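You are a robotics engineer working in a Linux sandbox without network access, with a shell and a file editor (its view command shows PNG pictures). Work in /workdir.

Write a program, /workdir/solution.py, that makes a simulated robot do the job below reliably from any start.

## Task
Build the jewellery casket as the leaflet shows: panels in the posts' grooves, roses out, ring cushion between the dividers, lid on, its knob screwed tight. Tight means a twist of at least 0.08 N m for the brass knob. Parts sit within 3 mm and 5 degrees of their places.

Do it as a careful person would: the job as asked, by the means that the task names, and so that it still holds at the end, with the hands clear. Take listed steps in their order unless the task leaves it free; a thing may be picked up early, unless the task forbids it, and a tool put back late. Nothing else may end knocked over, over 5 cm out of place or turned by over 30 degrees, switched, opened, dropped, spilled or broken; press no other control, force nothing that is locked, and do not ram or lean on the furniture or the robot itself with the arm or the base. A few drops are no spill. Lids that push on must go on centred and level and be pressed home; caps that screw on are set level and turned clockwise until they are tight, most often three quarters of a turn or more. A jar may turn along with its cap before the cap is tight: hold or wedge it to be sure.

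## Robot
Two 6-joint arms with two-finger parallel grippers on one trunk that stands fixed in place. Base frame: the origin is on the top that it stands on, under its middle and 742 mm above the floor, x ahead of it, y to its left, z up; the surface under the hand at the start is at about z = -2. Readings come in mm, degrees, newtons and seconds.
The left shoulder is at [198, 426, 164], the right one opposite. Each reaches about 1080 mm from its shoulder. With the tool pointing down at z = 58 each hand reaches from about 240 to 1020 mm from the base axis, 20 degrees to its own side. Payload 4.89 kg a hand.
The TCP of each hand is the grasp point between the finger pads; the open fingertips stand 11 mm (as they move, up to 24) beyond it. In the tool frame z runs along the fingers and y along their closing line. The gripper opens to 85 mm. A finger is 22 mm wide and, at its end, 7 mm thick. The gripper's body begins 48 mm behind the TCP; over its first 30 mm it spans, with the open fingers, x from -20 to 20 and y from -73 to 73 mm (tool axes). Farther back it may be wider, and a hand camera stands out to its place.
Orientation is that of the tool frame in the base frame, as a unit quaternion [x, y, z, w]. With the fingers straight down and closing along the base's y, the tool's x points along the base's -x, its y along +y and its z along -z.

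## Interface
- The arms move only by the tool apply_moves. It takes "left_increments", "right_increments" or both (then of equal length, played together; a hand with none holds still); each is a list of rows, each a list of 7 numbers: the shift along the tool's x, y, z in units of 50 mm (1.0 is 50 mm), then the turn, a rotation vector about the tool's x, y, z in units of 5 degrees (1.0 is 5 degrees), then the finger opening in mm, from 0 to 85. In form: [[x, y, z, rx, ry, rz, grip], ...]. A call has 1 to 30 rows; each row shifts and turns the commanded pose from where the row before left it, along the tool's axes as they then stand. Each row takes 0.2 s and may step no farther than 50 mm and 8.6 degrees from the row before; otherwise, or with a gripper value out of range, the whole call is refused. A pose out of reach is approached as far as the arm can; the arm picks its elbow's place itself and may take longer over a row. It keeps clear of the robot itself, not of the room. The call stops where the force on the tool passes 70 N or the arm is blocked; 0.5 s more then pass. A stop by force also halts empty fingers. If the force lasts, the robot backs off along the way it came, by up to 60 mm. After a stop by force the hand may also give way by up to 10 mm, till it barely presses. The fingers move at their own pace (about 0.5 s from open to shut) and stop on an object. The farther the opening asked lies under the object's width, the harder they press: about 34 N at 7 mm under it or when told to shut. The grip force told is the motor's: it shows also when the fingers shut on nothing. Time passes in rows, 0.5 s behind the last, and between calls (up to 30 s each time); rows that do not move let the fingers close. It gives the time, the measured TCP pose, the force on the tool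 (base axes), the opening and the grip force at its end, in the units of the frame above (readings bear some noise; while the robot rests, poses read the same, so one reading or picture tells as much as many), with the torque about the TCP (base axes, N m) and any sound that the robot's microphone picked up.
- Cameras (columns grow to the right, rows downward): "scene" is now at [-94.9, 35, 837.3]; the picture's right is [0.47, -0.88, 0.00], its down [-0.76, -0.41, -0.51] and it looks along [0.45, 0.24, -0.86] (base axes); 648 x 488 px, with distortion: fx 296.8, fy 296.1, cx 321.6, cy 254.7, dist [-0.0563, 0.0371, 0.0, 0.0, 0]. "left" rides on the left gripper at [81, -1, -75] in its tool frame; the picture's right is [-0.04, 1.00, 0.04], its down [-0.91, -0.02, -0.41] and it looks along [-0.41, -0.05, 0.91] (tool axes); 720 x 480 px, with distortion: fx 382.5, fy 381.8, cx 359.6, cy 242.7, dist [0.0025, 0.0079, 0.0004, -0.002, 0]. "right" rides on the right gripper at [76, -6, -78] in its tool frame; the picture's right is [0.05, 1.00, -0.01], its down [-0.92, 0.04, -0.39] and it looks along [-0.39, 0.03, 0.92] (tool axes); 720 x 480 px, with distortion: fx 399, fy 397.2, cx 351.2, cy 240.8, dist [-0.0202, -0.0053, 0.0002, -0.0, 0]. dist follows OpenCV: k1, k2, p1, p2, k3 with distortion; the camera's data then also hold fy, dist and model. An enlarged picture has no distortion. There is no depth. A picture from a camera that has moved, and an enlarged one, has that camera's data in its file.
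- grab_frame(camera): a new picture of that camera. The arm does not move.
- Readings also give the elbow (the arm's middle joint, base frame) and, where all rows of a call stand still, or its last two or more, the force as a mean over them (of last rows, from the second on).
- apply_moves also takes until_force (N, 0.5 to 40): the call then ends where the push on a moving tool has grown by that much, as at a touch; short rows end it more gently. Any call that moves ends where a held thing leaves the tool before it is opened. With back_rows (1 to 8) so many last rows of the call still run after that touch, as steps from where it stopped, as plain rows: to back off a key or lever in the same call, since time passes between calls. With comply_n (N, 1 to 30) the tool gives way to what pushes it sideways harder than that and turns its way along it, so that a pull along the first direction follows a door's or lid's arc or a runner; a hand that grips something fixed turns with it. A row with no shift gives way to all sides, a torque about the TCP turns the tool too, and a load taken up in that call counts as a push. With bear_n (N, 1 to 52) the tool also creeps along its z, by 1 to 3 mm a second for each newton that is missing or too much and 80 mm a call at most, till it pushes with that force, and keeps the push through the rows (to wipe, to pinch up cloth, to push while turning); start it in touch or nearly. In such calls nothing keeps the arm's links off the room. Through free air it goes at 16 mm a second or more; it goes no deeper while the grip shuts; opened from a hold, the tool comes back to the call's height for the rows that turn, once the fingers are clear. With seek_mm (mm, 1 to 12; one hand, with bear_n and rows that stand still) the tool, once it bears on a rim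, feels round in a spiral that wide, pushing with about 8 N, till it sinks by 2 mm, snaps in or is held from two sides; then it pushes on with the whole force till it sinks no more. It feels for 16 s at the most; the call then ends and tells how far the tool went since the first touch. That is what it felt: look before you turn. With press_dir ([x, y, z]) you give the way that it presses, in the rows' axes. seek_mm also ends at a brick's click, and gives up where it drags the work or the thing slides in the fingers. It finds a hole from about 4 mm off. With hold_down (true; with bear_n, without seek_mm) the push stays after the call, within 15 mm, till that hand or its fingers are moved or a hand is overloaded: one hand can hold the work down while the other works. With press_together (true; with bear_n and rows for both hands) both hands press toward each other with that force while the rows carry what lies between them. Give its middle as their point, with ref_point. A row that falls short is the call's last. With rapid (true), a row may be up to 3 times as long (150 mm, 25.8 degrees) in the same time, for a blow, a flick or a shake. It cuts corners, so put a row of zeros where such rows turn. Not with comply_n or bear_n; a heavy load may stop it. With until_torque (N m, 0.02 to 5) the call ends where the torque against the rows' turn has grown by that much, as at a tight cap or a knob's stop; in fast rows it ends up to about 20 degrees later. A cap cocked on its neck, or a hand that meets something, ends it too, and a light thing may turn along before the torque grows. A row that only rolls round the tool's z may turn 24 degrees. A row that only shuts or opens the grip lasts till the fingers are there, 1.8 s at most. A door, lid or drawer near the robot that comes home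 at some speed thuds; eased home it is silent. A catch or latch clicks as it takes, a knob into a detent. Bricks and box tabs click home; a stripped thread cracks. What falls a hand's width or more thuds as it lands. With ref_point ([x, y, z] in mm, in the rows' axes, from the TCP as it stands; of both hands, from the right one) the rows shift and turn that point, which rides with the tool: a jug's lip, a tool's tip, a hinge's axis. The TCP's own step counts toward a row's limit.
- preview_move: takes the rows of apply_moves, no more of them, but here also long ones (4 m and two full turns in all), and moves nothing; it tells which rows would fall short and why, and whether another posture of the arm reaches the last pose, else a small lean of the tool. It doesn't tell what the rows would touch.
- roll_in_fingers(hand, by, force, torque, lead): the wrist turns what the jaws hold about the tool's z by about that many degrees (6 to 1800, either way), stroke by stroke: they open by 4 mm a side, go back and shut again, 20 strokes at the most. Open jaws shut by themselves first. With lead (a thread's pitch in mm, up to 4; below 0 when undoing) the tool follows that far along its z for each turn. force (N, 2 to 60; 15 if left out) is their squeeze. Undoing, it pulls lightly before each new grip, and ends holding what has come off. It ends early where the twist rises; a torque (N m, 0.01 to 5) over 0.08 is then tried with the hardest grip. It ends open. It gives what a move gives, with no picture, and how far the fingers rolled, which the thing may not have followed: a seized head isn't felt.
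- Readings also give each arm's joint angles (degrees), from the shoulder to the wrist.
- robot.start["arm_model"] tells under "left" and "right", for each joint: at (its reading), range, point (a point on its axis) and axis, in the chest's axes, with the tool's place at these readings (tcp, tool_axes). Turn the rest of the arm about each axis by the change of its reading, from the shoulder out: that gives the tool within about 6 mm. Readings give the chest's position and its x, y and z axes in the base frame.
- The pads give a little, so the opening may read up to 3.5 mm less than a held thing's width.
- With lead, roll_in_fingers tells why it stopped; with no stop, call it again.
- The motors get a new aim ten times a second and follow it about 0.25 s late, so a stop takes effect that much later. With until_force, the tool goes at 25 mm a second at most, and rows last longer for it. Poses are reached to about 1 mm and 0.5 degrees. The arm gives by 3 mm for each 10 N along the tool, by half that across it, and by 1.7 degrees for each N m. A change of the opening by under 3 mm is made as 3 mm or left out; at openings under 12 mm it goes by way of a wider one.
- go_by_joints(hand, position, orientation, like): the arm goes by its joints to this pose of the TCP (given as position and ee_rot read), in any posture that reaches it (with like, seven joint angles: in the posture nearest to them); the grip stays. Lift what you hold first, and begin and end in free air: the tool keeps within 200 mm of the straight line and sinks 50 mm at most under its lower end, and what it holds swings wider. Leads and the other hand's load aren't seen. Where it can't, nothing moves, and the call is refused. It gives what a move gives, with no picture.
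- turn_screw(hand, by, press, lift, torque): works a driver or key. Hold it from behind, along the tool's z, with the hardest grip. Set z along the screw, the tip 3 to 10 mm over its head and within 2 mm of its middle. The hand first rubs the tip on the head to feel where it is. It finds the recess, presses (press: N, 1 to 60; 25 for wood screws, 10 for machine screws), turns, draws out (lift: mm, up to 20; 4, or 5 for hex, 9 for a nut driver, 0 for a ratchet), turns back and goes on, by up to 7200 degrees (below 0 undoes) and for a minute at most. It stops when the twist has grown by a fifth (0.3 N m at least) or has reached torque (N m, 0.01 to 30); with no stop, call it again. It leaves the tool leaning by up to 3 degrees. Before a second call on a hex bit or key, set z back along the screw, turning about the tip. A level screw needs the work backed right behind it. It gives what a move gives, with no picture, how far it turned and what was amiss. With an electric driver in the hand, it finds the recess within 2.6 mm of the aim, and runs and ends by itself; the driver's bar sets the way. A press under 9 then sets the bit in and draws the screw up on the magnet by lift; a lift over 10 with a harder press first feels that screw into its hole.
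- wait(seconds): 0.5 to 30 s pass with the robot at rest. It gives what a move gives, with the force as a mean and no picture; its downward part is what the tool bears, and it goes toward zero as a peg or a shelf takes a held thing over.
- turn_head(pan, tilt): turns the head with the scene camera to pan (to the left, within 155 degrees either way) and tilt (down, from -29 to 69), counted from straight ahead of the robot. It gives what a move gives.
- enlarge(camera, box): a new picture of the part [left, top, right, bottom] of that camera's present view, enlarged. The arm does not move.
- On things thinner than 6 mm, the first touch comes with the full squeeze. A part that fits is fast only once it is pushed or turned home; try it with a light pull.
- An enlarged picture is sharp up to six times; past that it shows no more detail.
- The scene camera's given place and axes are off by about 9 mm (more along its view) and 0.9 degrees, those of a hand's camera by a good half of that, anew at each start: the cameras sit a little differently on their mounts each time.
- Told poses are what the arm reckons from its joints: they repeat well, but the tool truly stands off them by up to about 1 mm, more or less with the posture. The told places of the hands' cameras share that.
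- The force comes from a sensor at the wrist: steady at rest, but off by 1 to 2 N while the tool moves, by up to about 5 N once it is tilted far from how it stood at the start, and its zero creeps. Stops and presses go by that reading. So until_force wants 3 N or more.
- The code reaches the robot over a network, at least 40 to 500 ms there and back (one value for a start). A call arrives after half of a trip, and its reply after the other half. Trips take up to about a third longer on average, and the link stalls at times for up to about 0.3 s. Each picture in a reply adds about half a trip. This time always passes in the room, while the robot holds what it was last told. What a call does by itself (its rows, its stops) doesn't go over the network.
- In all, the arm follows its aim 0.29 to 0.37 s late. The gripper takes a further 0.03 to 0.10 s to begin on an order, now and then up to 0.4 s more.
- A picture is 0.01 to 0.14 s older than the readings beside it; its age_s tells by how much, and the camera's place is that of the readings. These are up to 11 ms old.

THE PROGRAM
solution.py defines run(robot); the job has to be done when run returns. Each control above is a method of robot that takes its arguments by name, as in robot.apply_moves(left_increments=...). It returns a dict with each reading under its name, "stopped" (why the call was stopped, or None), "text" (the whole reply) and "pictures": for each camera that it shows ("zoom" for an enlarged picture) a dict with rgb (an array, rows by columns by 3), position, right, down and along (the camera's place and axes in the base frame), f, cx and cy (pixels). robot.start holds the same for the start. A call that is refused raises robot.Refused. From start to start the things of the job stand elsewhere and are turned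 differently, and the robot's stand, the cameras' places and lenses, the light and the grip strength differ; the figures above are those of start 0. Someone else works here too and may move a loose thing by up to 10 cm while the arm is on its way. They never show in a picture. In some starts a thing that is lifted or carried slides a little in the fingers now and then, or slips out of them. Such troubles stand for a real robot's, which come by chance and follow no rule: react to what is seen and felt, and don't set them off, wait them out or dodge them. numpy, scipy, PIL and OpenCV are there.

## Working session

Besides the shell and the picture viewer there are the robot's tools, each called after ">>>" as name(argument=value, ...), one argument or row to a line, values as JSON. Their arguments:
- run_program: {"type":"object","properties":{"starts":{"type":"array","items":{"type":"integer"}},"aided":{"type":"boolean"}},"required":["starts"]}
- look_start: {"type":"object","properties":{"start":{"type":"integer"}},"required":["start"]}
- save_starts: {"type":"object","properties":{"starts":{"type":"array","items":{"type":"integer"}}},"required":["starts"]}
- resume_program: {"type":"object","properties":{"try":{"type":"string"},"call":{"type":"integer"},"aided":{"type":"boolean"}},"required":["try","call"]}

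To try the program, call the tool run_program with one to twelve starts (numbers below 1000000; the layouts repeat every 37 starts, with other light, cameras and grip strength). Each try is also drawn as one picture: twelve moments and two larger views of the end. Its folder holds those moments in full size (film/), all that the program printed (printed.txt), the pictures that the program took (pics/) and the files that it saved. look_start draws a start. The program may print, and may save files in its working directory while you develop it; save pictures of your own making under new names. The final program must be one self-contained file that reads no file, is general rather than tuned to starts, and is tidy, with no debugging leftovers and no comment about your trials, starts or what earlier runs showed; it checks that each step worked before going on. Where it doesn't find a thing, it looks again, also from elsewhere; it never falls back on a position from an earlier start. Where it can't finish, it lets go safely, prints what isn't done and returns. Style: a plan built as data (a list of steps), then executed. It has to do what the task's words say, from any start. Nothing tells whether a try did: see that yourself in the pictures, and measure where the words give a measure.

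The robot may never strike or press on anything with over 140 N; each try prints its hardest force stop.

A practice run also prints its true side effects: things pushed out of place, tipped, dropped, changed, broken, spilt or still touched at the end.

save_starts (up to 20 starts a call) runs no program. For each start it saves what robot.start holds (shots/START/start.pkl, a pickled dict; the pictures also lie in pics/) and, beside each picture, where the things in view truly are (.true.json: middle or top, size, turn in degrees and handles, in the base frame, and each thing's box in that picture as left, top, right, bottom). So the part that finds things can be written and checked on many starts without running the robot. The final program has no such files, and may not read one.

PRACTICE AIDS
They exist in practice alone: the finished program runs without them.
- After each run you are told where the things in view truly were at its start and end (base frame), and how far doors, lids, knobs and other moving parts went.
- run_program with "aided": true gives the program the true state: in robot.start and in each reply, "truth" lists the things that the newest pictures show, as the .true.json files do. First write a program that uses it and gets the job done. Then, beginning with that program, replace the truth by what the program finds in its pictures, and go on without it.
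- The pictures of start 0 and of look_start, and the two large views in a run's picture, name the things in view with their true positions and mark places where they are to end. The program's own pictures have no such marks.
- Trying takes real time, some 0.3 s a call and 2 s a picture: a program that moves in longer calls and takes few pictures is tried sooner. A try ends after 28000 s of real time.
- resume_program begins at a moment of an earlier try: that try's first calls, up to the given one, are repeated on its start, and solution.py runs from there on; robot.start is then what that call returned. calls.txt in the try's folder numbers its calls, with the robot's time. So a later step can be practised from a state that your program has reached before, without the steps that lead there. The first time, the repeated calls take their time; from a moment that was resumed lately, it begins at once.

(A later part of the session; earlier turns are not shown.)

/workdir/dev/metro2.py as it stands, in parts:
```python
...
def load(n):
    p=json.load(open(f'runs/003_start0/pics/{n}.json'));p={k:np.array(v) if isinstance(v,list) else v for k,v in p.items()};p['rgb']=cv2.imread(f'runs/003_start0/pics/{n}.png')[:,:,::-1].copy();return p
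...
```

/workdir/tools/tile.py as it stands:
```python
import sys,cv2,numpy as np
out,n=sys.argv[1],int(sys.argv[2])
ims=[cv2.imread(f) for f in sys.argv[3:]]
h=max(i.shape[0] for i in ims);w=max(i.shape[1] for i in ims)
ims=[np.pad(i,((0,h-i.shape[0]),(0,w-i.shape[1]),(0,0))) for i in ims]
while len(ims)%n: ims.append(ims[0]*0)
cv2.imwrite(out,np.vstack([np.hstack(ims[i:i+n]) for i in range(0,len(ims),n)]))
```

View /workdir/start0/pics/000_scene.png

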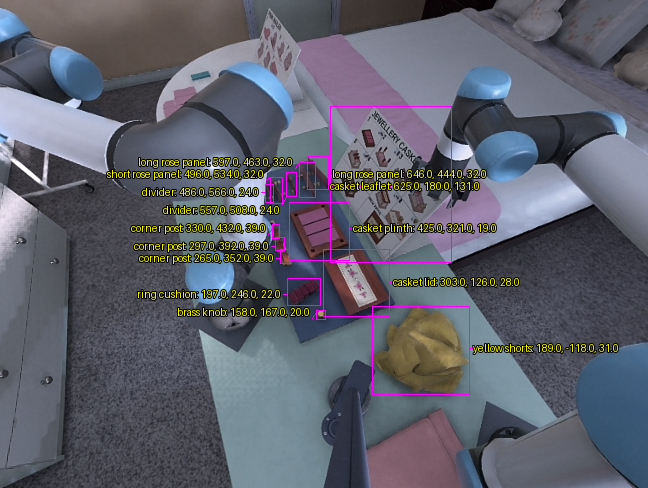

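```bash
cd /workdir && cat solution.py; cat dev/metro3.py; ls runs/004_start0 runs/004_start0/pics runs/005_start0 runs/006_start0; ls view; cat shots/0/pics/*scene*.true.json | head -60; cat runs/006_start0/calls.txt | head -20
```

```text
import numpy as np, pickle, time
from scipy.spatial.transform import Rotation as Rot
def down(yaw):
    a=np.radians(yaw); return np.array([[np.cos(a),np.sin(a),0],[np.sin(a),-np.cos(a),0],[0,0,-1]]).T
class Arm:
    def __init__(s,robot,side):
        s.r=robot; s.side=side; s.upd(robot.start); s.cp=s.p.copy(); s.cR=s.R.copy(); s.grip=min(85,s.w)
    def upd(s,d):
        s.d=d; s.p=np.array(d[s.side+'_position'],float); s.R=Rot.from_quat(d[s.side+'_ee_rot']).as_matrix(); s.w=d[s.side+'_gripper_width']; s.f=np.array(d[s.side+'_ft_force'])
    def rows(s,p,R,grip,step=40,turn=8):
        dp=np.array(p,float)-s.p; rv=Rot.from_matrix(s.R.T@R).as_rotvec()
        n=int(max(1,np.ceil(np.linalg.norm(dp)/step),np.ceil(np.degrees(np.linalg.norm(rv))/turn)))
        out=[];Rc=s.R.copy()
        for i in range(n):
            out.append(list(Rc.T@dp/n/50)+list(np.degrees(rv)/n/5)+[grip]); Rc=Rc@Rot.from_rotvec(rv/n).as_matrix()
        return [[float(v) for v in r] for r in out]
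    def go(s,p,R=None,grip=None,step=40,turn=8,**kw):
        R=s.R if R is None else R
        if grip is not None: s.grip=grip
        rows=s.rows(p,R,s.grip,step,turn)
        for i in range(0,len(rows),30):
            t=time.time()
            d=s.r.apply_moves(**{s.side+'_increments':rows[i:i+30]},**kw); s.upd(d)
            print('go',s.side,np.round(p,1),'->',s.p,'rot err',np.round(np.degrees(Rot.from_matrix(s.R.T@R).as_rotvec()),2),'F',s.f,'w',s.w,d['stopped'],d[s.side+'_joint angles'],'t',d['time'],'real %.1f'%(time.time()-t),list(d.get('pictures',{})))
            if d['stopped']: break
        return d
def run(robot):
    L=Arm(robot,'left'); Rr=Arm(robot,'right')
    Rr.go([Rr.p[0],Rr.p[1],400]); Rr.go([450,-400,400])
    L.go([400,500,330],down(180)); L.go([425,321,130],down(180))
    out=open('out.txt','w')
    p0=L.p.copy(); c=np.zeros(3); R0=down(180)
    def mv(ds,**kw):
        nonlocal c
        rows=[[float(x) for x in list(R0.T@np.array(d)/50)+[0,0,0,85]] for d in ds]; c=c+np.sum(ds,axis=0)
        d=robot.apply_moves(left_increments=rows,**kw); L.upd(d)
        print(np.round(c,2),np.round(L.p-p0-c,2),np.round(np.degrees(Rot.from_matrix(R0.T@L.R).as_rotvec()),2),d['time'],file=out)
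    print('small steps',file=out)
    for i in range(12): mv([[0,0.2,0]])
    for i in range(8): mv([[0,-0.2,0]])
    print('hops',file=out)
    for i in range(6): mv([[0,0,5],[0,0,0],[0,0,-5]])
    print('separate hops',file=out)
    for i in range(4): mv([[0,0,5]]); mv([[0,0,-5]])
    print('descent',file=out)
    for i in range(10): mv([[0,0,-1.5]])
    print('guarded',file=out)
    for i in range(8): mv([[0,0,-1]]*3,until_force=5)
    print('zero',file=out)
    for i in range(3): mv([[0,0,0]]*10)
    print('comply',file=out)
    for i in range(4): mv([[0,0,1]]*3,comply_n=3)
    out.close()
from common import *
import metro
data={}
for s in (0,7,26):
    log,tr,x=metro.calib(s,False)
    T=np.eye(4);T[:3,:3]=log[0][4];T[:3,3]=log[0][3]
    lens=S.Lens(S.inverse(T)@metro.told(log[0][2]),metro.T6(x[8:14]));k=x[6]/169.44
    V=[(e[0],S.View(e[2],lens,e[5])) for e in log]
    if s==0: V+=[('x'+e[0],S.View(e[2],lens,e[5])) for e in pickle.load(open('runs/004_start0/log.pkl','rb')) if e[0] in('cal','plz','posttop','prepost','preknob','prelid')]
    parts=[S.Part(NAMES[t['name']],S.shape_of(NAMES[t['name']],k),S.shift(*t['centre'][:2],t['foot_top_z'][0])@S.turn(S.Z,t['yaw'])) for t in pickle.load(open(f'runs/005_start{s}/truth.pkl','rb')) if t['name'] in NAMES and t['tilt']<5]
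    data[s]=(V,parts,k)
if __name__=='__main__':
  for s in (0,7):
    V,parts,k=data[s];print(s,k)
    views=[v for t,v in V if t!='over']
    for p in parts:
        oth=[b for q in parts if q is not p for b in q.boxes()];t=time.time()
        fs=[S.fit_edges(p.at(p.pose@S.turn(S.Z,a)),views,oth,[3,3,3,2,2,5]) for a in ((0,90,180,270) if p.kind=='post' else (0,))]
        f=max(fs,key=lambda f:f.score)
        print(p.kind,p.pose[:3,3],f.pose[:3,3]-p.pose[:3,3],S.six_of(S.inverse(p.pose)@f.pose)[3:],[round(f.score,2) for f in fs],f.count,round(time.time()-t,1));p.pose=f.pose
  V,parts,k=data[0];D={t:v for t,v in V}
  tile([draw(D[t],parts,fing=True,zoom=1.3) for t in ('xprepost','xpreknob','xcal')]+[draw(V[23][1],parts,fing=True,zoom=1.3)],2)
runs/004_start0:
calls.txt
film
film.png
log.pkl
pics
printed.txt
solution.py

runs/004_start0/pics:
000_left.json
000_left.png
000_right.json
000_right.png
000_scene.json
000_scene.png
006_left.json
006_left.png
008_left.json
008_left.png
011_left.json
011_left.png
013_left.json
013_left.png
015_left.json
015_left.png
018_left.json
018_left.png
020_left.json
020_left.png
022_left.json
022_left.png
025_left.json
025_left.png
027_left.json
027_left.png
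029_left.json
029_left.png
030_zoom.json
030_zoom.png
031_zoom.json
031_zoom.png
032_zoom.json
032_zoom.png
033_zoom.json
033_zoom.png
037_left.json
037_left.png
038_zoom.json
038_zoom.png
040_left.json
040_left.png
042_left.json
042_left.png
045_left.json
045_left.png
049_right.json
049_right.png
050_zoom.json
050_zoom.png
052_right.json
052_right.png
053_zoom.json
053_zoom.png
056_right.json
056_right.png
057_zoom.json
057_zoom.png
067_left.json
067_left.png
070_left.json
070_left.png
073_right.json
073_right.png
074_zoom.json
074_zoom.png
076_right.json
076_right.png
077_zoom.json
077_zoom.png
087_left.json
087_left.png
093_left.json
093_left.png
095_left.json
095_left.png
099_right.json
099_right.png
100_zoom.json
100_zoom.png
101_right.json
101_right.png
102_zoom.json
102_zoom.png
103_scene.json
103_scene.png
104_zoom.json
104_zoom.png
106_right.json
106_right.png
107_zoom.json
107_zoom.png

runs/005_start0:
calls.txt
film
film.png
log.pkl
pics
printed.txt
solution.py
truth.pkl

runs/006_start0:
calls.txt
film
film.png
out.txt
pics
printed.txt
solution.py
a.png
b.png
c.png
lay0.png
lay1.png
m1.png
{"time_s": 0.0, "things": [{"name": "corner post", "centre": [342.0, 489.0, 38.0], "size": [18.0, 18.0, 62.0], "yaw": 52.0, "tilt": 0, "foot_top_z": [7.0, 69.0]}, {"name": "corner post", "centre": [330.0, 432.0, 39.0], "size": [18.0, 18.0, 62.0], "yaw": 60.0, "tilt": 0, "foot_top_z": [8.0, 70.0], "box": [272, 224, 279, 238]}, {"name": "corner post", "centre": [297.0, 392.0, 39.0], "size": [18.0, 18.0, 62.0], "yaw": -129.0, "tilt": 0, "foot_top_z": [8.0, 70.0], "box": [275, 237, 284, 250]}, {"name": "corner post", "centre": [265.0, 352.0, 39.0], "size": [18.0, 18.0, 62.0], "yaw": -30.0, "tilt": 0, "foot_top_z": [8.0, 70.0], "box": [280, 249, 289, 263]}, {"name": "long rose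 panel", "centre": [597.0, 463.0, 32.0], "size": [148.0, 4.0, 49.0], "yaw": 50.0, "tilt": 0, "foot_top_z": [7.0, 56.0], "box": [299, 162, 315, 197]}, {"name": "long rose panel", "centre": [646.0, 444.0, 32.0], "size": [148.0, 4.0, 49.0], "yaw": 61.0, "tilt": 0, "foot_top_z": [7.0, 56.0], "box": [307, 156, 328, 189]}, {"name": "short rose panel", "centre": [496.0, 534.0, 32.0], "size": [93.0, 4.0, 49.0], "yaw": 55.0, "tilt": 0, "foot_top_z": [7.0, 56.0], "box": [270, 177, 282, 203]}, {"name": "short rose panel", "centre": [457.0, 583.0, 32.0], "size": [93.0, 4.0, 49.0], "yaw": 51.0, "tilt": 0, "foot_top_z": [7.0, 56.0]}, {"name": "divider", "centre": [557.0, 508.0, 24.0], "size": [97.0, 4.0, 34.0], "yaw": 51.0, "tilt": 0, "foot_top_z": [7.0, 41.0], "box": [286, 172, 296, 196]}, {"name": "divider", "centre": [486.0, 566.0, 24.0], "size": [97.0, 4.0, 34.0], "yaw": 51.0, "tilt": 0, "foot_top_z": [7.0, 41.0], "box": [265, 184, 273, 202]}, {"name": "ring cushion", "centre": [197.0, 246.0, 22.0], "size": [37.0, 95.0, 30.0], "yaw": 62.0, "tilt": 0, "foot_top_z": [7.0, 37.0], "box": [287, 278, 320, 305]}, {"name": "casket lid", "centre": [303.0, 126.0, 28.0], "size": [191.0, 135.0, 22.0], "yaw": 51.0, "tilt": 0, "foot_top_z": [17.0, 39.0], "box": [323, 249, 389, 316]}, {"name": "brass knob", "centre": [158.0, 167.0, 20.0], "size": [24.0, 24.0, 26.0], "yaw": 116.0, "tilt": 0, "foot_top_z": [7.0, 33.0], "box": [316, 310, 325, 319]}, {"name": "casket leaflet", "centre": [625.0, 180.0, 131.0], "size": [420.0, 193.0, 265.0], "yaw": -128.0, "tilt": 0, "foot_top_z": [-2.0, 264.0], "box": [330, 106, 451, 262]}, {"name": "casket plinth", "centre": [425.0, 321.0, 19.0], "size": [199.0, 143.0, 24.0], "yaw": -129.0, "tilt": 0, "foot_top_z": [7.0, 31.0], "box": [289, 202, 349, 260]}, {"name":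 "yellow shorts", "centre": [189.0, -118.0, 31.0], "corners": [[284.0, -215.0, 5.0], [312.0, -66.0, 9.0], [118.0, -14.0, -1.0], [133.0, -228.0, 0.0]], "top_z": 121.0, "own_corners": [[149.0, -153.0, -1.0], [244.0, -224.0, 0.0], [323.0, -148.0, 2.0], [224.0, -33.0, 1.0]], "lies_open": 0.18, "neck": [260.0, -155.0, 0.0], "box": [372, 306, 469, 394]}]}1 1.4 s apply_moves
2 4.3 s apply_moves
3 7.1 s apply_moves
4 9.3 s apply_moves
5 10.2 s apply_moves
6 11.2 s apply_moves
7 12.2 s apply_moves
8 13.1 s apply_moves
9 14.1 s apply_moves
10 15.1 s apply_moves
11 16.0 s apply_moves
12 17.0 s apply_moves
13 18.0 s apply_moves
14 18.9 s apply_moves
15 19.9 s apply_moves
16 20.9 s apply_moves
17 21.8 s apply_moves
18 22.8 s apply_moves
19 23.8 s apply_moves
20 24.8 s apply_moves
```

```bash
cd /workdir && P=runs/004_start0/pics; python tools/tile.py view/a.png 3 $P/029_left.png $P/030_zoom.png $P/037_left.png $P/038_zoom.png $P/045_left.png $P/050_zoom.png $P/053_zoom.png $P/057_zoom.png $P/074_zoom.png $P/077_zoom.png $P/100_zoom.png $P/102_zoom.png; python tools/tile.py view/b.png 2 $P/104_zoom.png $P/107_zoom.png $P/067_left.png $P/070_left.png $P/093_left.png $P/095_left.png
```

```text
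(no output)
```

View /workdir/view/a.png

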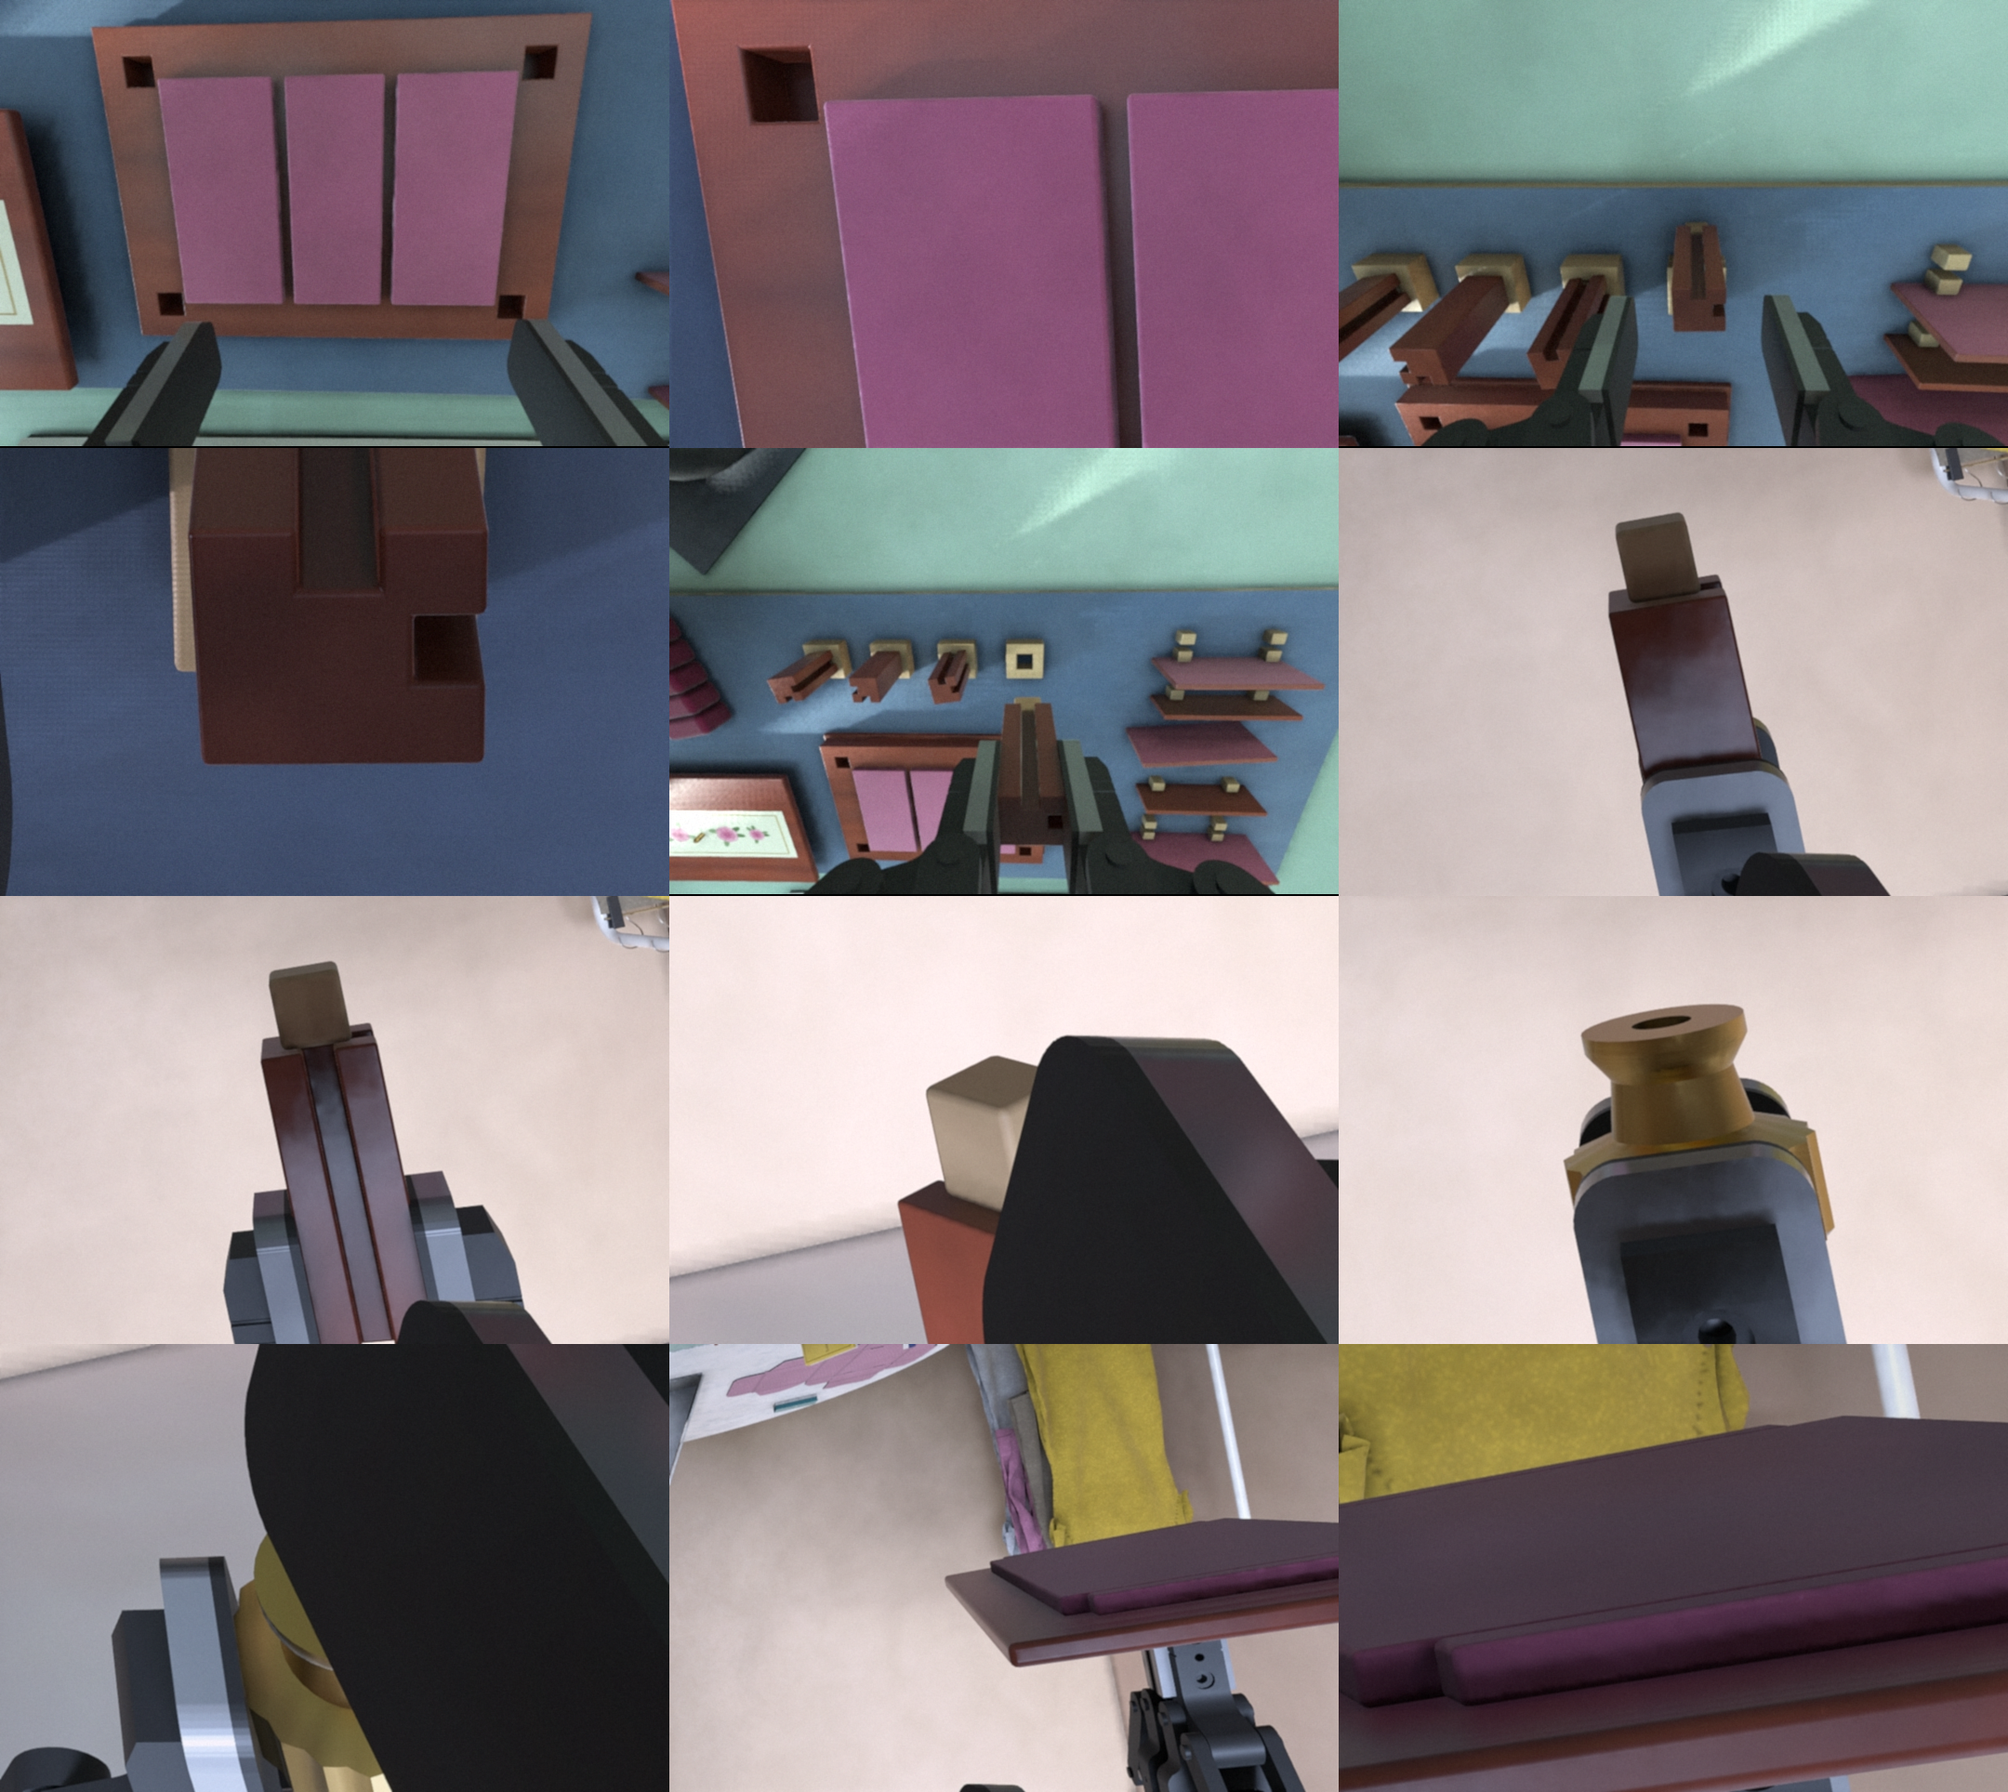

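View /workdir/view/b.png

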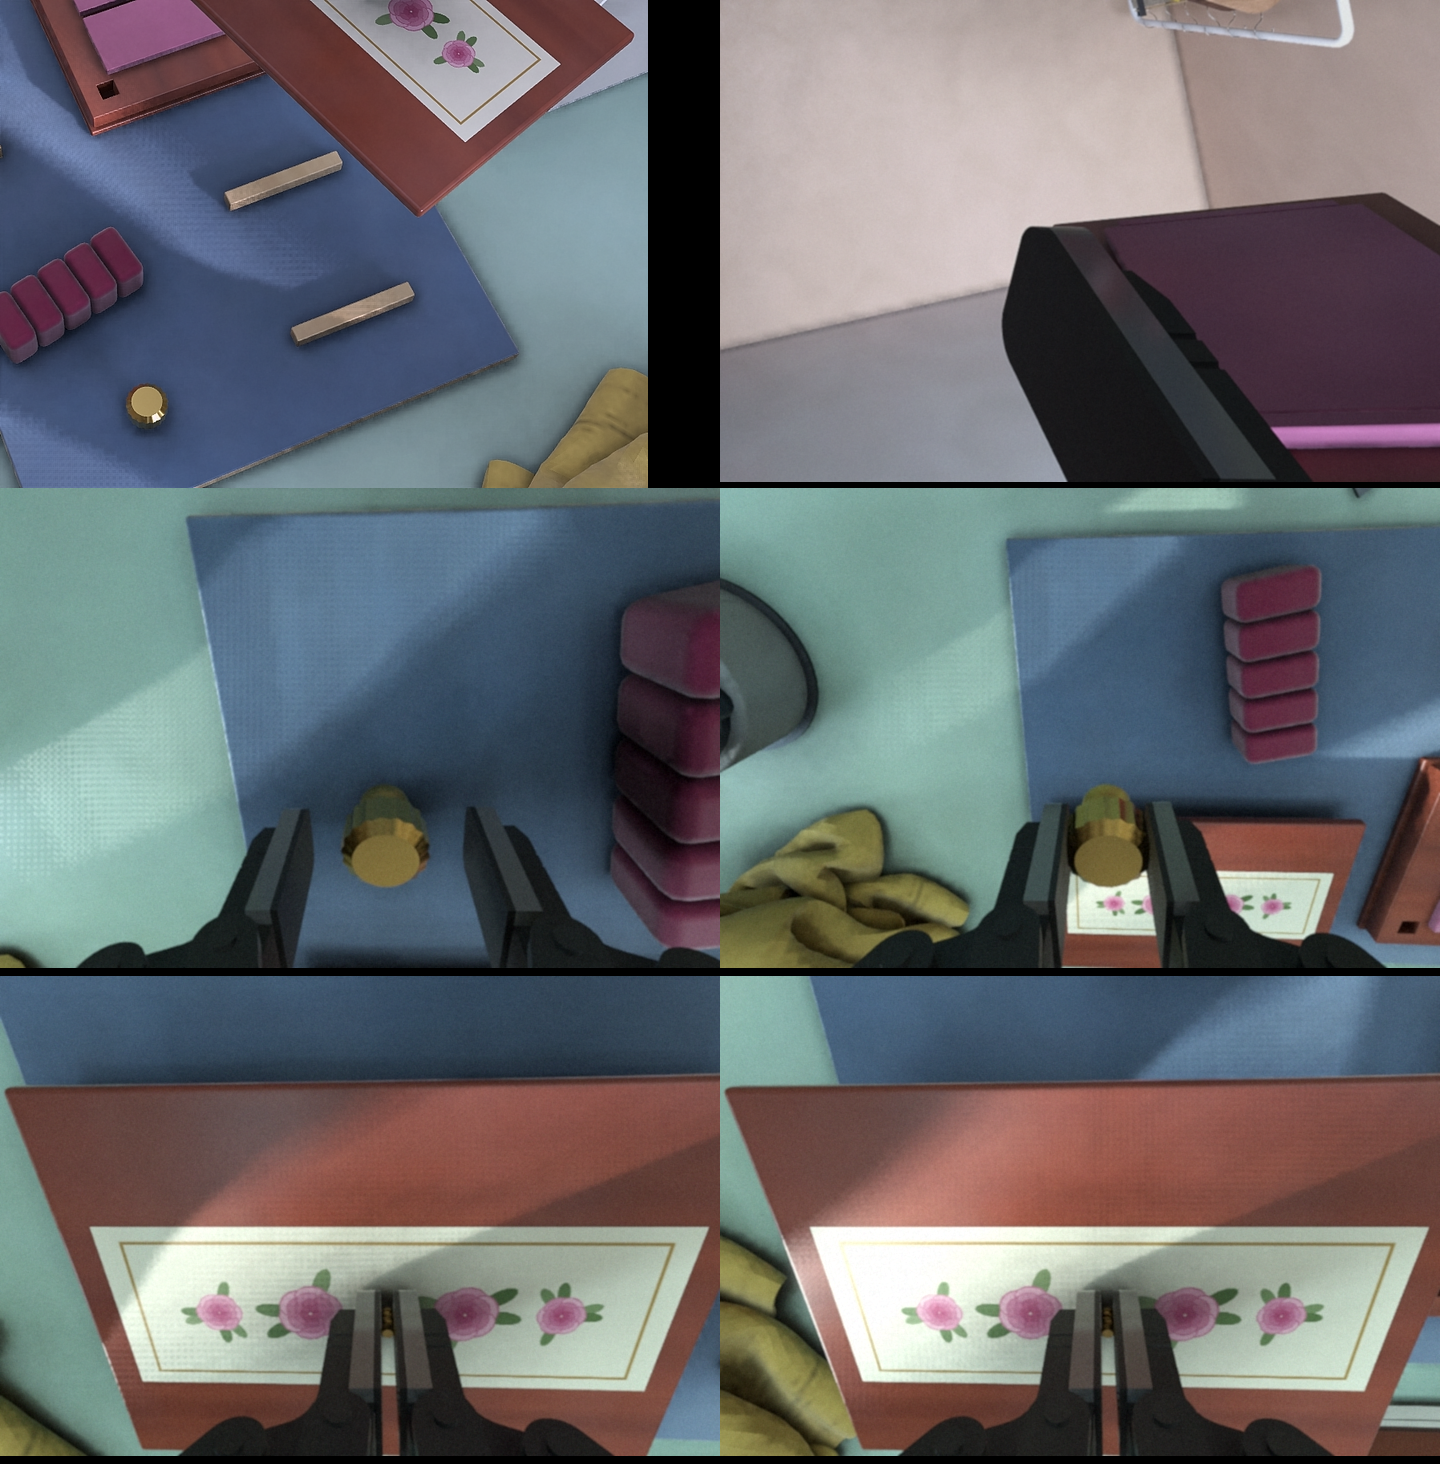

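```bash
cd /workdir && python -c "
import pickle,pprint,numpy as np
s=pickle.load(open('shots/0/start.pkl','rb'))
pprint.pprint(s['arm_model'],width=200,compact=True)
print([k for k in s]); print({k:(v if k!='rgb' else v.shape) for k,v in s['pictures']['left'].items()})
import glob,json
for n in (0,2,3,4,5,7,21,38):
    s=pickle.load(open(f'shots/{n}/start.pkl','rb')); p=s['pictures']['scene']; a=np.array(p['along']);e=np.array(p['position'])
    t=json.load(open(glob.glob(f'shots/{n}/pics/*scene*.true.json')[0]))['things']
    print(n,np.round(e-a*e[2]/a[2]),s['head pan, tilt'],s['left_position'],s['right_position'],[(x['centre'],x['yaw']) for x in t if 'plinth' in x['name']])
log=pickle.load(open('runs/004_start0/log.pkl','rb'))
e=[e for e in log if e[0]=='posttop'][0]
print({k:(v if k!='rgb' else v.shape) for k,v in e[2].items()})
"; sed -n 28,200p runs/005_start0/solution.py
```

```text
{'left': {'at': [-92.67, -13.75, 0.0, 106.86, 93.17, 89.94, -92.72],
          'axis': [[0.0, 0.0, -1.0], [-0.9989, -0.0465, 0.0], [0.0, 0.0, 0.0], [-0.9989, -0.0465, 0.0], [0.9989, 0.0465, 0.0], [-0.0465, 0.9989, 0.001], [-0.001, -0.001, 1.0]],
          'point': [[60.0, 420.0, 0.0], [197.9, 426.4, 0.0], [197.9, 426.4, 0.0], [71.7, 319.4, 412.9], [53.5, 710.4, 391.6], [180.3, 716.3, 391.6], [175.8, 816.3, 291.7]],
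          'range': [[-170.0, 170.0], [-95.0, 112.0], [0.0, 0.0], [2.0, 164.0], [-66.0, 273.0], [-170.0, 170.0], [-175.0, 175.0]],
          'slides': [False, False, False, False, False, False, False],
          'tcp': [175.9, 816.4, 149.6],
          'tool_axes': [[-1.0, 0.0009, -0.001], [0.0009, 1.0, 0.001], [0.001, 0.001, -1.0]]},
 'right': {'at': [34.25, 13.98, 0.0, 82.48, 96.46, 90.0, 34.26],
           'axis': [[0.0, 0.0, 1.0], [-0.5628, 0.8266, 0.0], [0.0, 0.0, 0.0], [-0.5628, 0.8266, 0.0], [0.5628, -0.8266, 0.0], [-0.8266, -0.5628, -0.0001], [0.0001, 0.0, -1.0]],
           'point': [[60.0, -420.0, 0.0], [-17.7, -305.9, 0.0], [-17.7, -305.9, 0.0], [140.9, -356.4, 412.4], [462.9, -137.2, 368.3], [391.5, -32.2, 368.3], [474.1, 24.0, 268.4]],
           'range': [[-170.0, 170.0], [-95.0, 112.0], [0.0, 0.0], [2.0, 164.0], [-66.0, 273.0], [-170.0, 170.0], [-175.0, 175.0]],
           'slides': [False, False, False, False, False, False, False],
           'tcp': [474.1, 24.0, 126.3],
           'tool_axes': [[-1.0, 0.0002, -0.0001], [0.0002, 1.0, 0.0], [0.0001, 0.0, -1.0]]}}
['stopped', 'text', 'time', 'left_position', 'left_ee_rot', 'left_ft_force', 'left_moment', 'left_gripper_width', 'left_finger_force', 'left_joint angles', 'left_elbow', 'right_position', 'right_ee_rot', 'right_ft_force', 'right_moment', 'right_gripper_width', 'right_finger_force', 'right_joint angles', 'right_elbow', 'chest position', 'chest axes', 'head pan, tilt', 'pictures', 'arm_model']
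{'position': array([ 94.4, 814.1, 389.3]), 'right': array([ 0.0394,  0.9985, -0.0371]), 'down': array([ 0.9105, -0.0206,  0.413 ]), 'along': array([ 0.4117, -0.0501, -0.91  ]), 'f': 382.5, 'cx': 359.6, 'cy': 242.7, 'fy': 381.8, 'dist': array([ 0.0025,  0.0079,  0.0004, -0.002 ,  0.    ]), 'model': 'radial', 'age_s': 0.038, 'rgb': (480, 720, 3)}
0 [342. 269.   0.] [28.2, 59.4] [175.9, 816.5, 313.7] [474.0, 24.0, 290.4] [([425.0, 321.0, 19.0], -129.0)]
2 [396. 231.   0.] [22.5, 57.9] [316.1, 789.0, 255.1] [383.2, 63.5, 315.4] [([428.0, 303.0, 20.0], -133.0)]
3 [382. 274.   0.] [26.8, 57.7] [306.3, 778.7, 258.1] [472.8, 45.4, 251.5] [([413.0, 288.0, 18.0], -134.0)]
4 [314. 204.   0.] [23.3, 61.9] [290.1, 765.7, 309.1] [470.3, 64.4, 269.1] [([352.0, 229.0, 17.0], -137.0)]
5 [409. 217.   0.] [20.9, 57.6] [287.9, 764.9, 250.8] [466.1, 88.4, 269.5] [([449.0, 310.0, 17.0], -139.0)]
7 [514. 286.   0.] [23.0, 52.5] [473.0, 540.9, 255.3] [384.3, 56.9, 289.1] [([491.0, 281.0, 18.0], -136.0)]
21 [332. 182.   0.] [20.3, 61.5] [309.2, 781.6, 259.2] [474.1, 31.0, 259.3] [([366.0, 240.0, 14.0], -134.0)]
38 [170. 300.   0.] [42.3, 65.4] [287.3, 764.3, 247.5] [473.5, 31.0, 296.6] []
{'position': array([276.6, 537.5, 171.1]), 'right': array([ 0.6437,  0.7643, -0.0406]), 'down': array([ 0.7069, -0.5733,  0.4144]), 'along': array([ 0.2933, -0.2955, -0.9092]), 'f': 2068.5, 'cx': 214.0, 'cy': -277.9, 'age_s': 0.053, 'rgb': (482, 720, 3)}
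def Rx(a): return Rot.from_euler('x',a,degrees=True).as_matrix()
def run(robot):
    L=Arm(robot,'left'); Rr=Arm(robot,'right')
    log=[]; truth={}
    def snap(tag,cam='left',box=None):
        d=robot.grab_frame(camera=cam) if box is None else robot.enlarge(camera=cam,box=[int(b) for b in box])
        for t in d['truth']: truth[(t['name'],tuple(t.get('centre',[0])))]=t
        p=list(d['pictures'].values())[0]; log.append((tag,cam,p,L.p.copy(),L.R.copy(),L.w)); return p
    def still():
        d=robot.wait(seconds=0.5); L.upd(d); print('  wait',L.p,d['left_ee_rot'])
    Rr.go([Rr.p[0],Rr.p[1],400]); Rr.go([450,-400,400])
    L.go([L.p[0],L.p[1],420]); 
    L.go([400,300,450],down(135)@Ry(24)); snap('over')
    T={t['name']:t for t in truth.values()}
    c=np.array(T['casket lid']['centre'])+[0,0,3]
    cam=np.array([81,-1,-75]); al=np.array([-0.36,-0.0,0.93])
    for yaw,pitch,roll,dist in [(135,0,0,200),(75,0,0,130),(15,0,0,150),(195,0,0,130),(255,0,0,150),(135,0,0,90),(135,24,0,130),(135,-15,0,130),(135,10,22,130),(135,10,-22,130)]:
        R=down(yaw)@Ry(pitch)@Rx(roll)
        L.go(c-R@(cam+al*(dist+75)/0.93),R); still()
        snap('cal')
    for k in range(3):
        tgt=L.p+[3,-2,4]
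        for i in range(3): L.go(tgt)
    pl=T['casket plinth']; a=np.radians(pl['yaw']%180); u=np.array([np.cos(a),np.sin(a),0]); v=np.array([u[1],-u[0],0]); yaw=np.degrees(a)+90
    pc=np.array(pl['centre']); pc[2]=pl['foot_top_z'][0]
    R=down(yaw)@Ry(24)
    for uu,vs in ((-230,(70,-40,-150)),(-80,(-130,-40,70)),(80,(70,-40,-150)),(225,(-160,-110,-60,-10,40,90))):
        for vv in vs:
            L.go(pc+u*uu+v*vv+[0,0,270]-R@cam,R); still(); snap('survey')
    for yw,off in ((0,(0,-25,125)),(0,(-76,-50,100)),(0,(76,-50,100)),(-90,(0,0,140)),(90,(0,0,140))):
        L.go(pc+u*off[0]+v*off[1]+[0,0,off[2]],down(yaw+yw*0.99)); still(); snap('plinth')
    L.go(pc+[0,0,140],down(yaw))
    for r in (240,220,200,185,170):
      for pitch in (0,15,25):
        out=[]
        for yw in (45,135,225,300):
            d=np.array([0.707,-0.707,0]); p=np.array([60,420,65])+d*r
            Rt=Rot.from_rotvec(np.cross([0,0,1],d)*np.radians(pitch)).as_matrix()@down(yw)
            res=robot.preview_move(left_increments=L.rows(p,Rt,40,60,20)); out.append(res['text'][:200])
        print(r,pitch,out)
    print({k:v for k,v in res.items() if k!='truth'})
    pickle.dump(log,open('log.pkl','wb')); pickle.dump(list(truth.values()),open('truth.pkl','wb'))
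    print('.'*3000)
```

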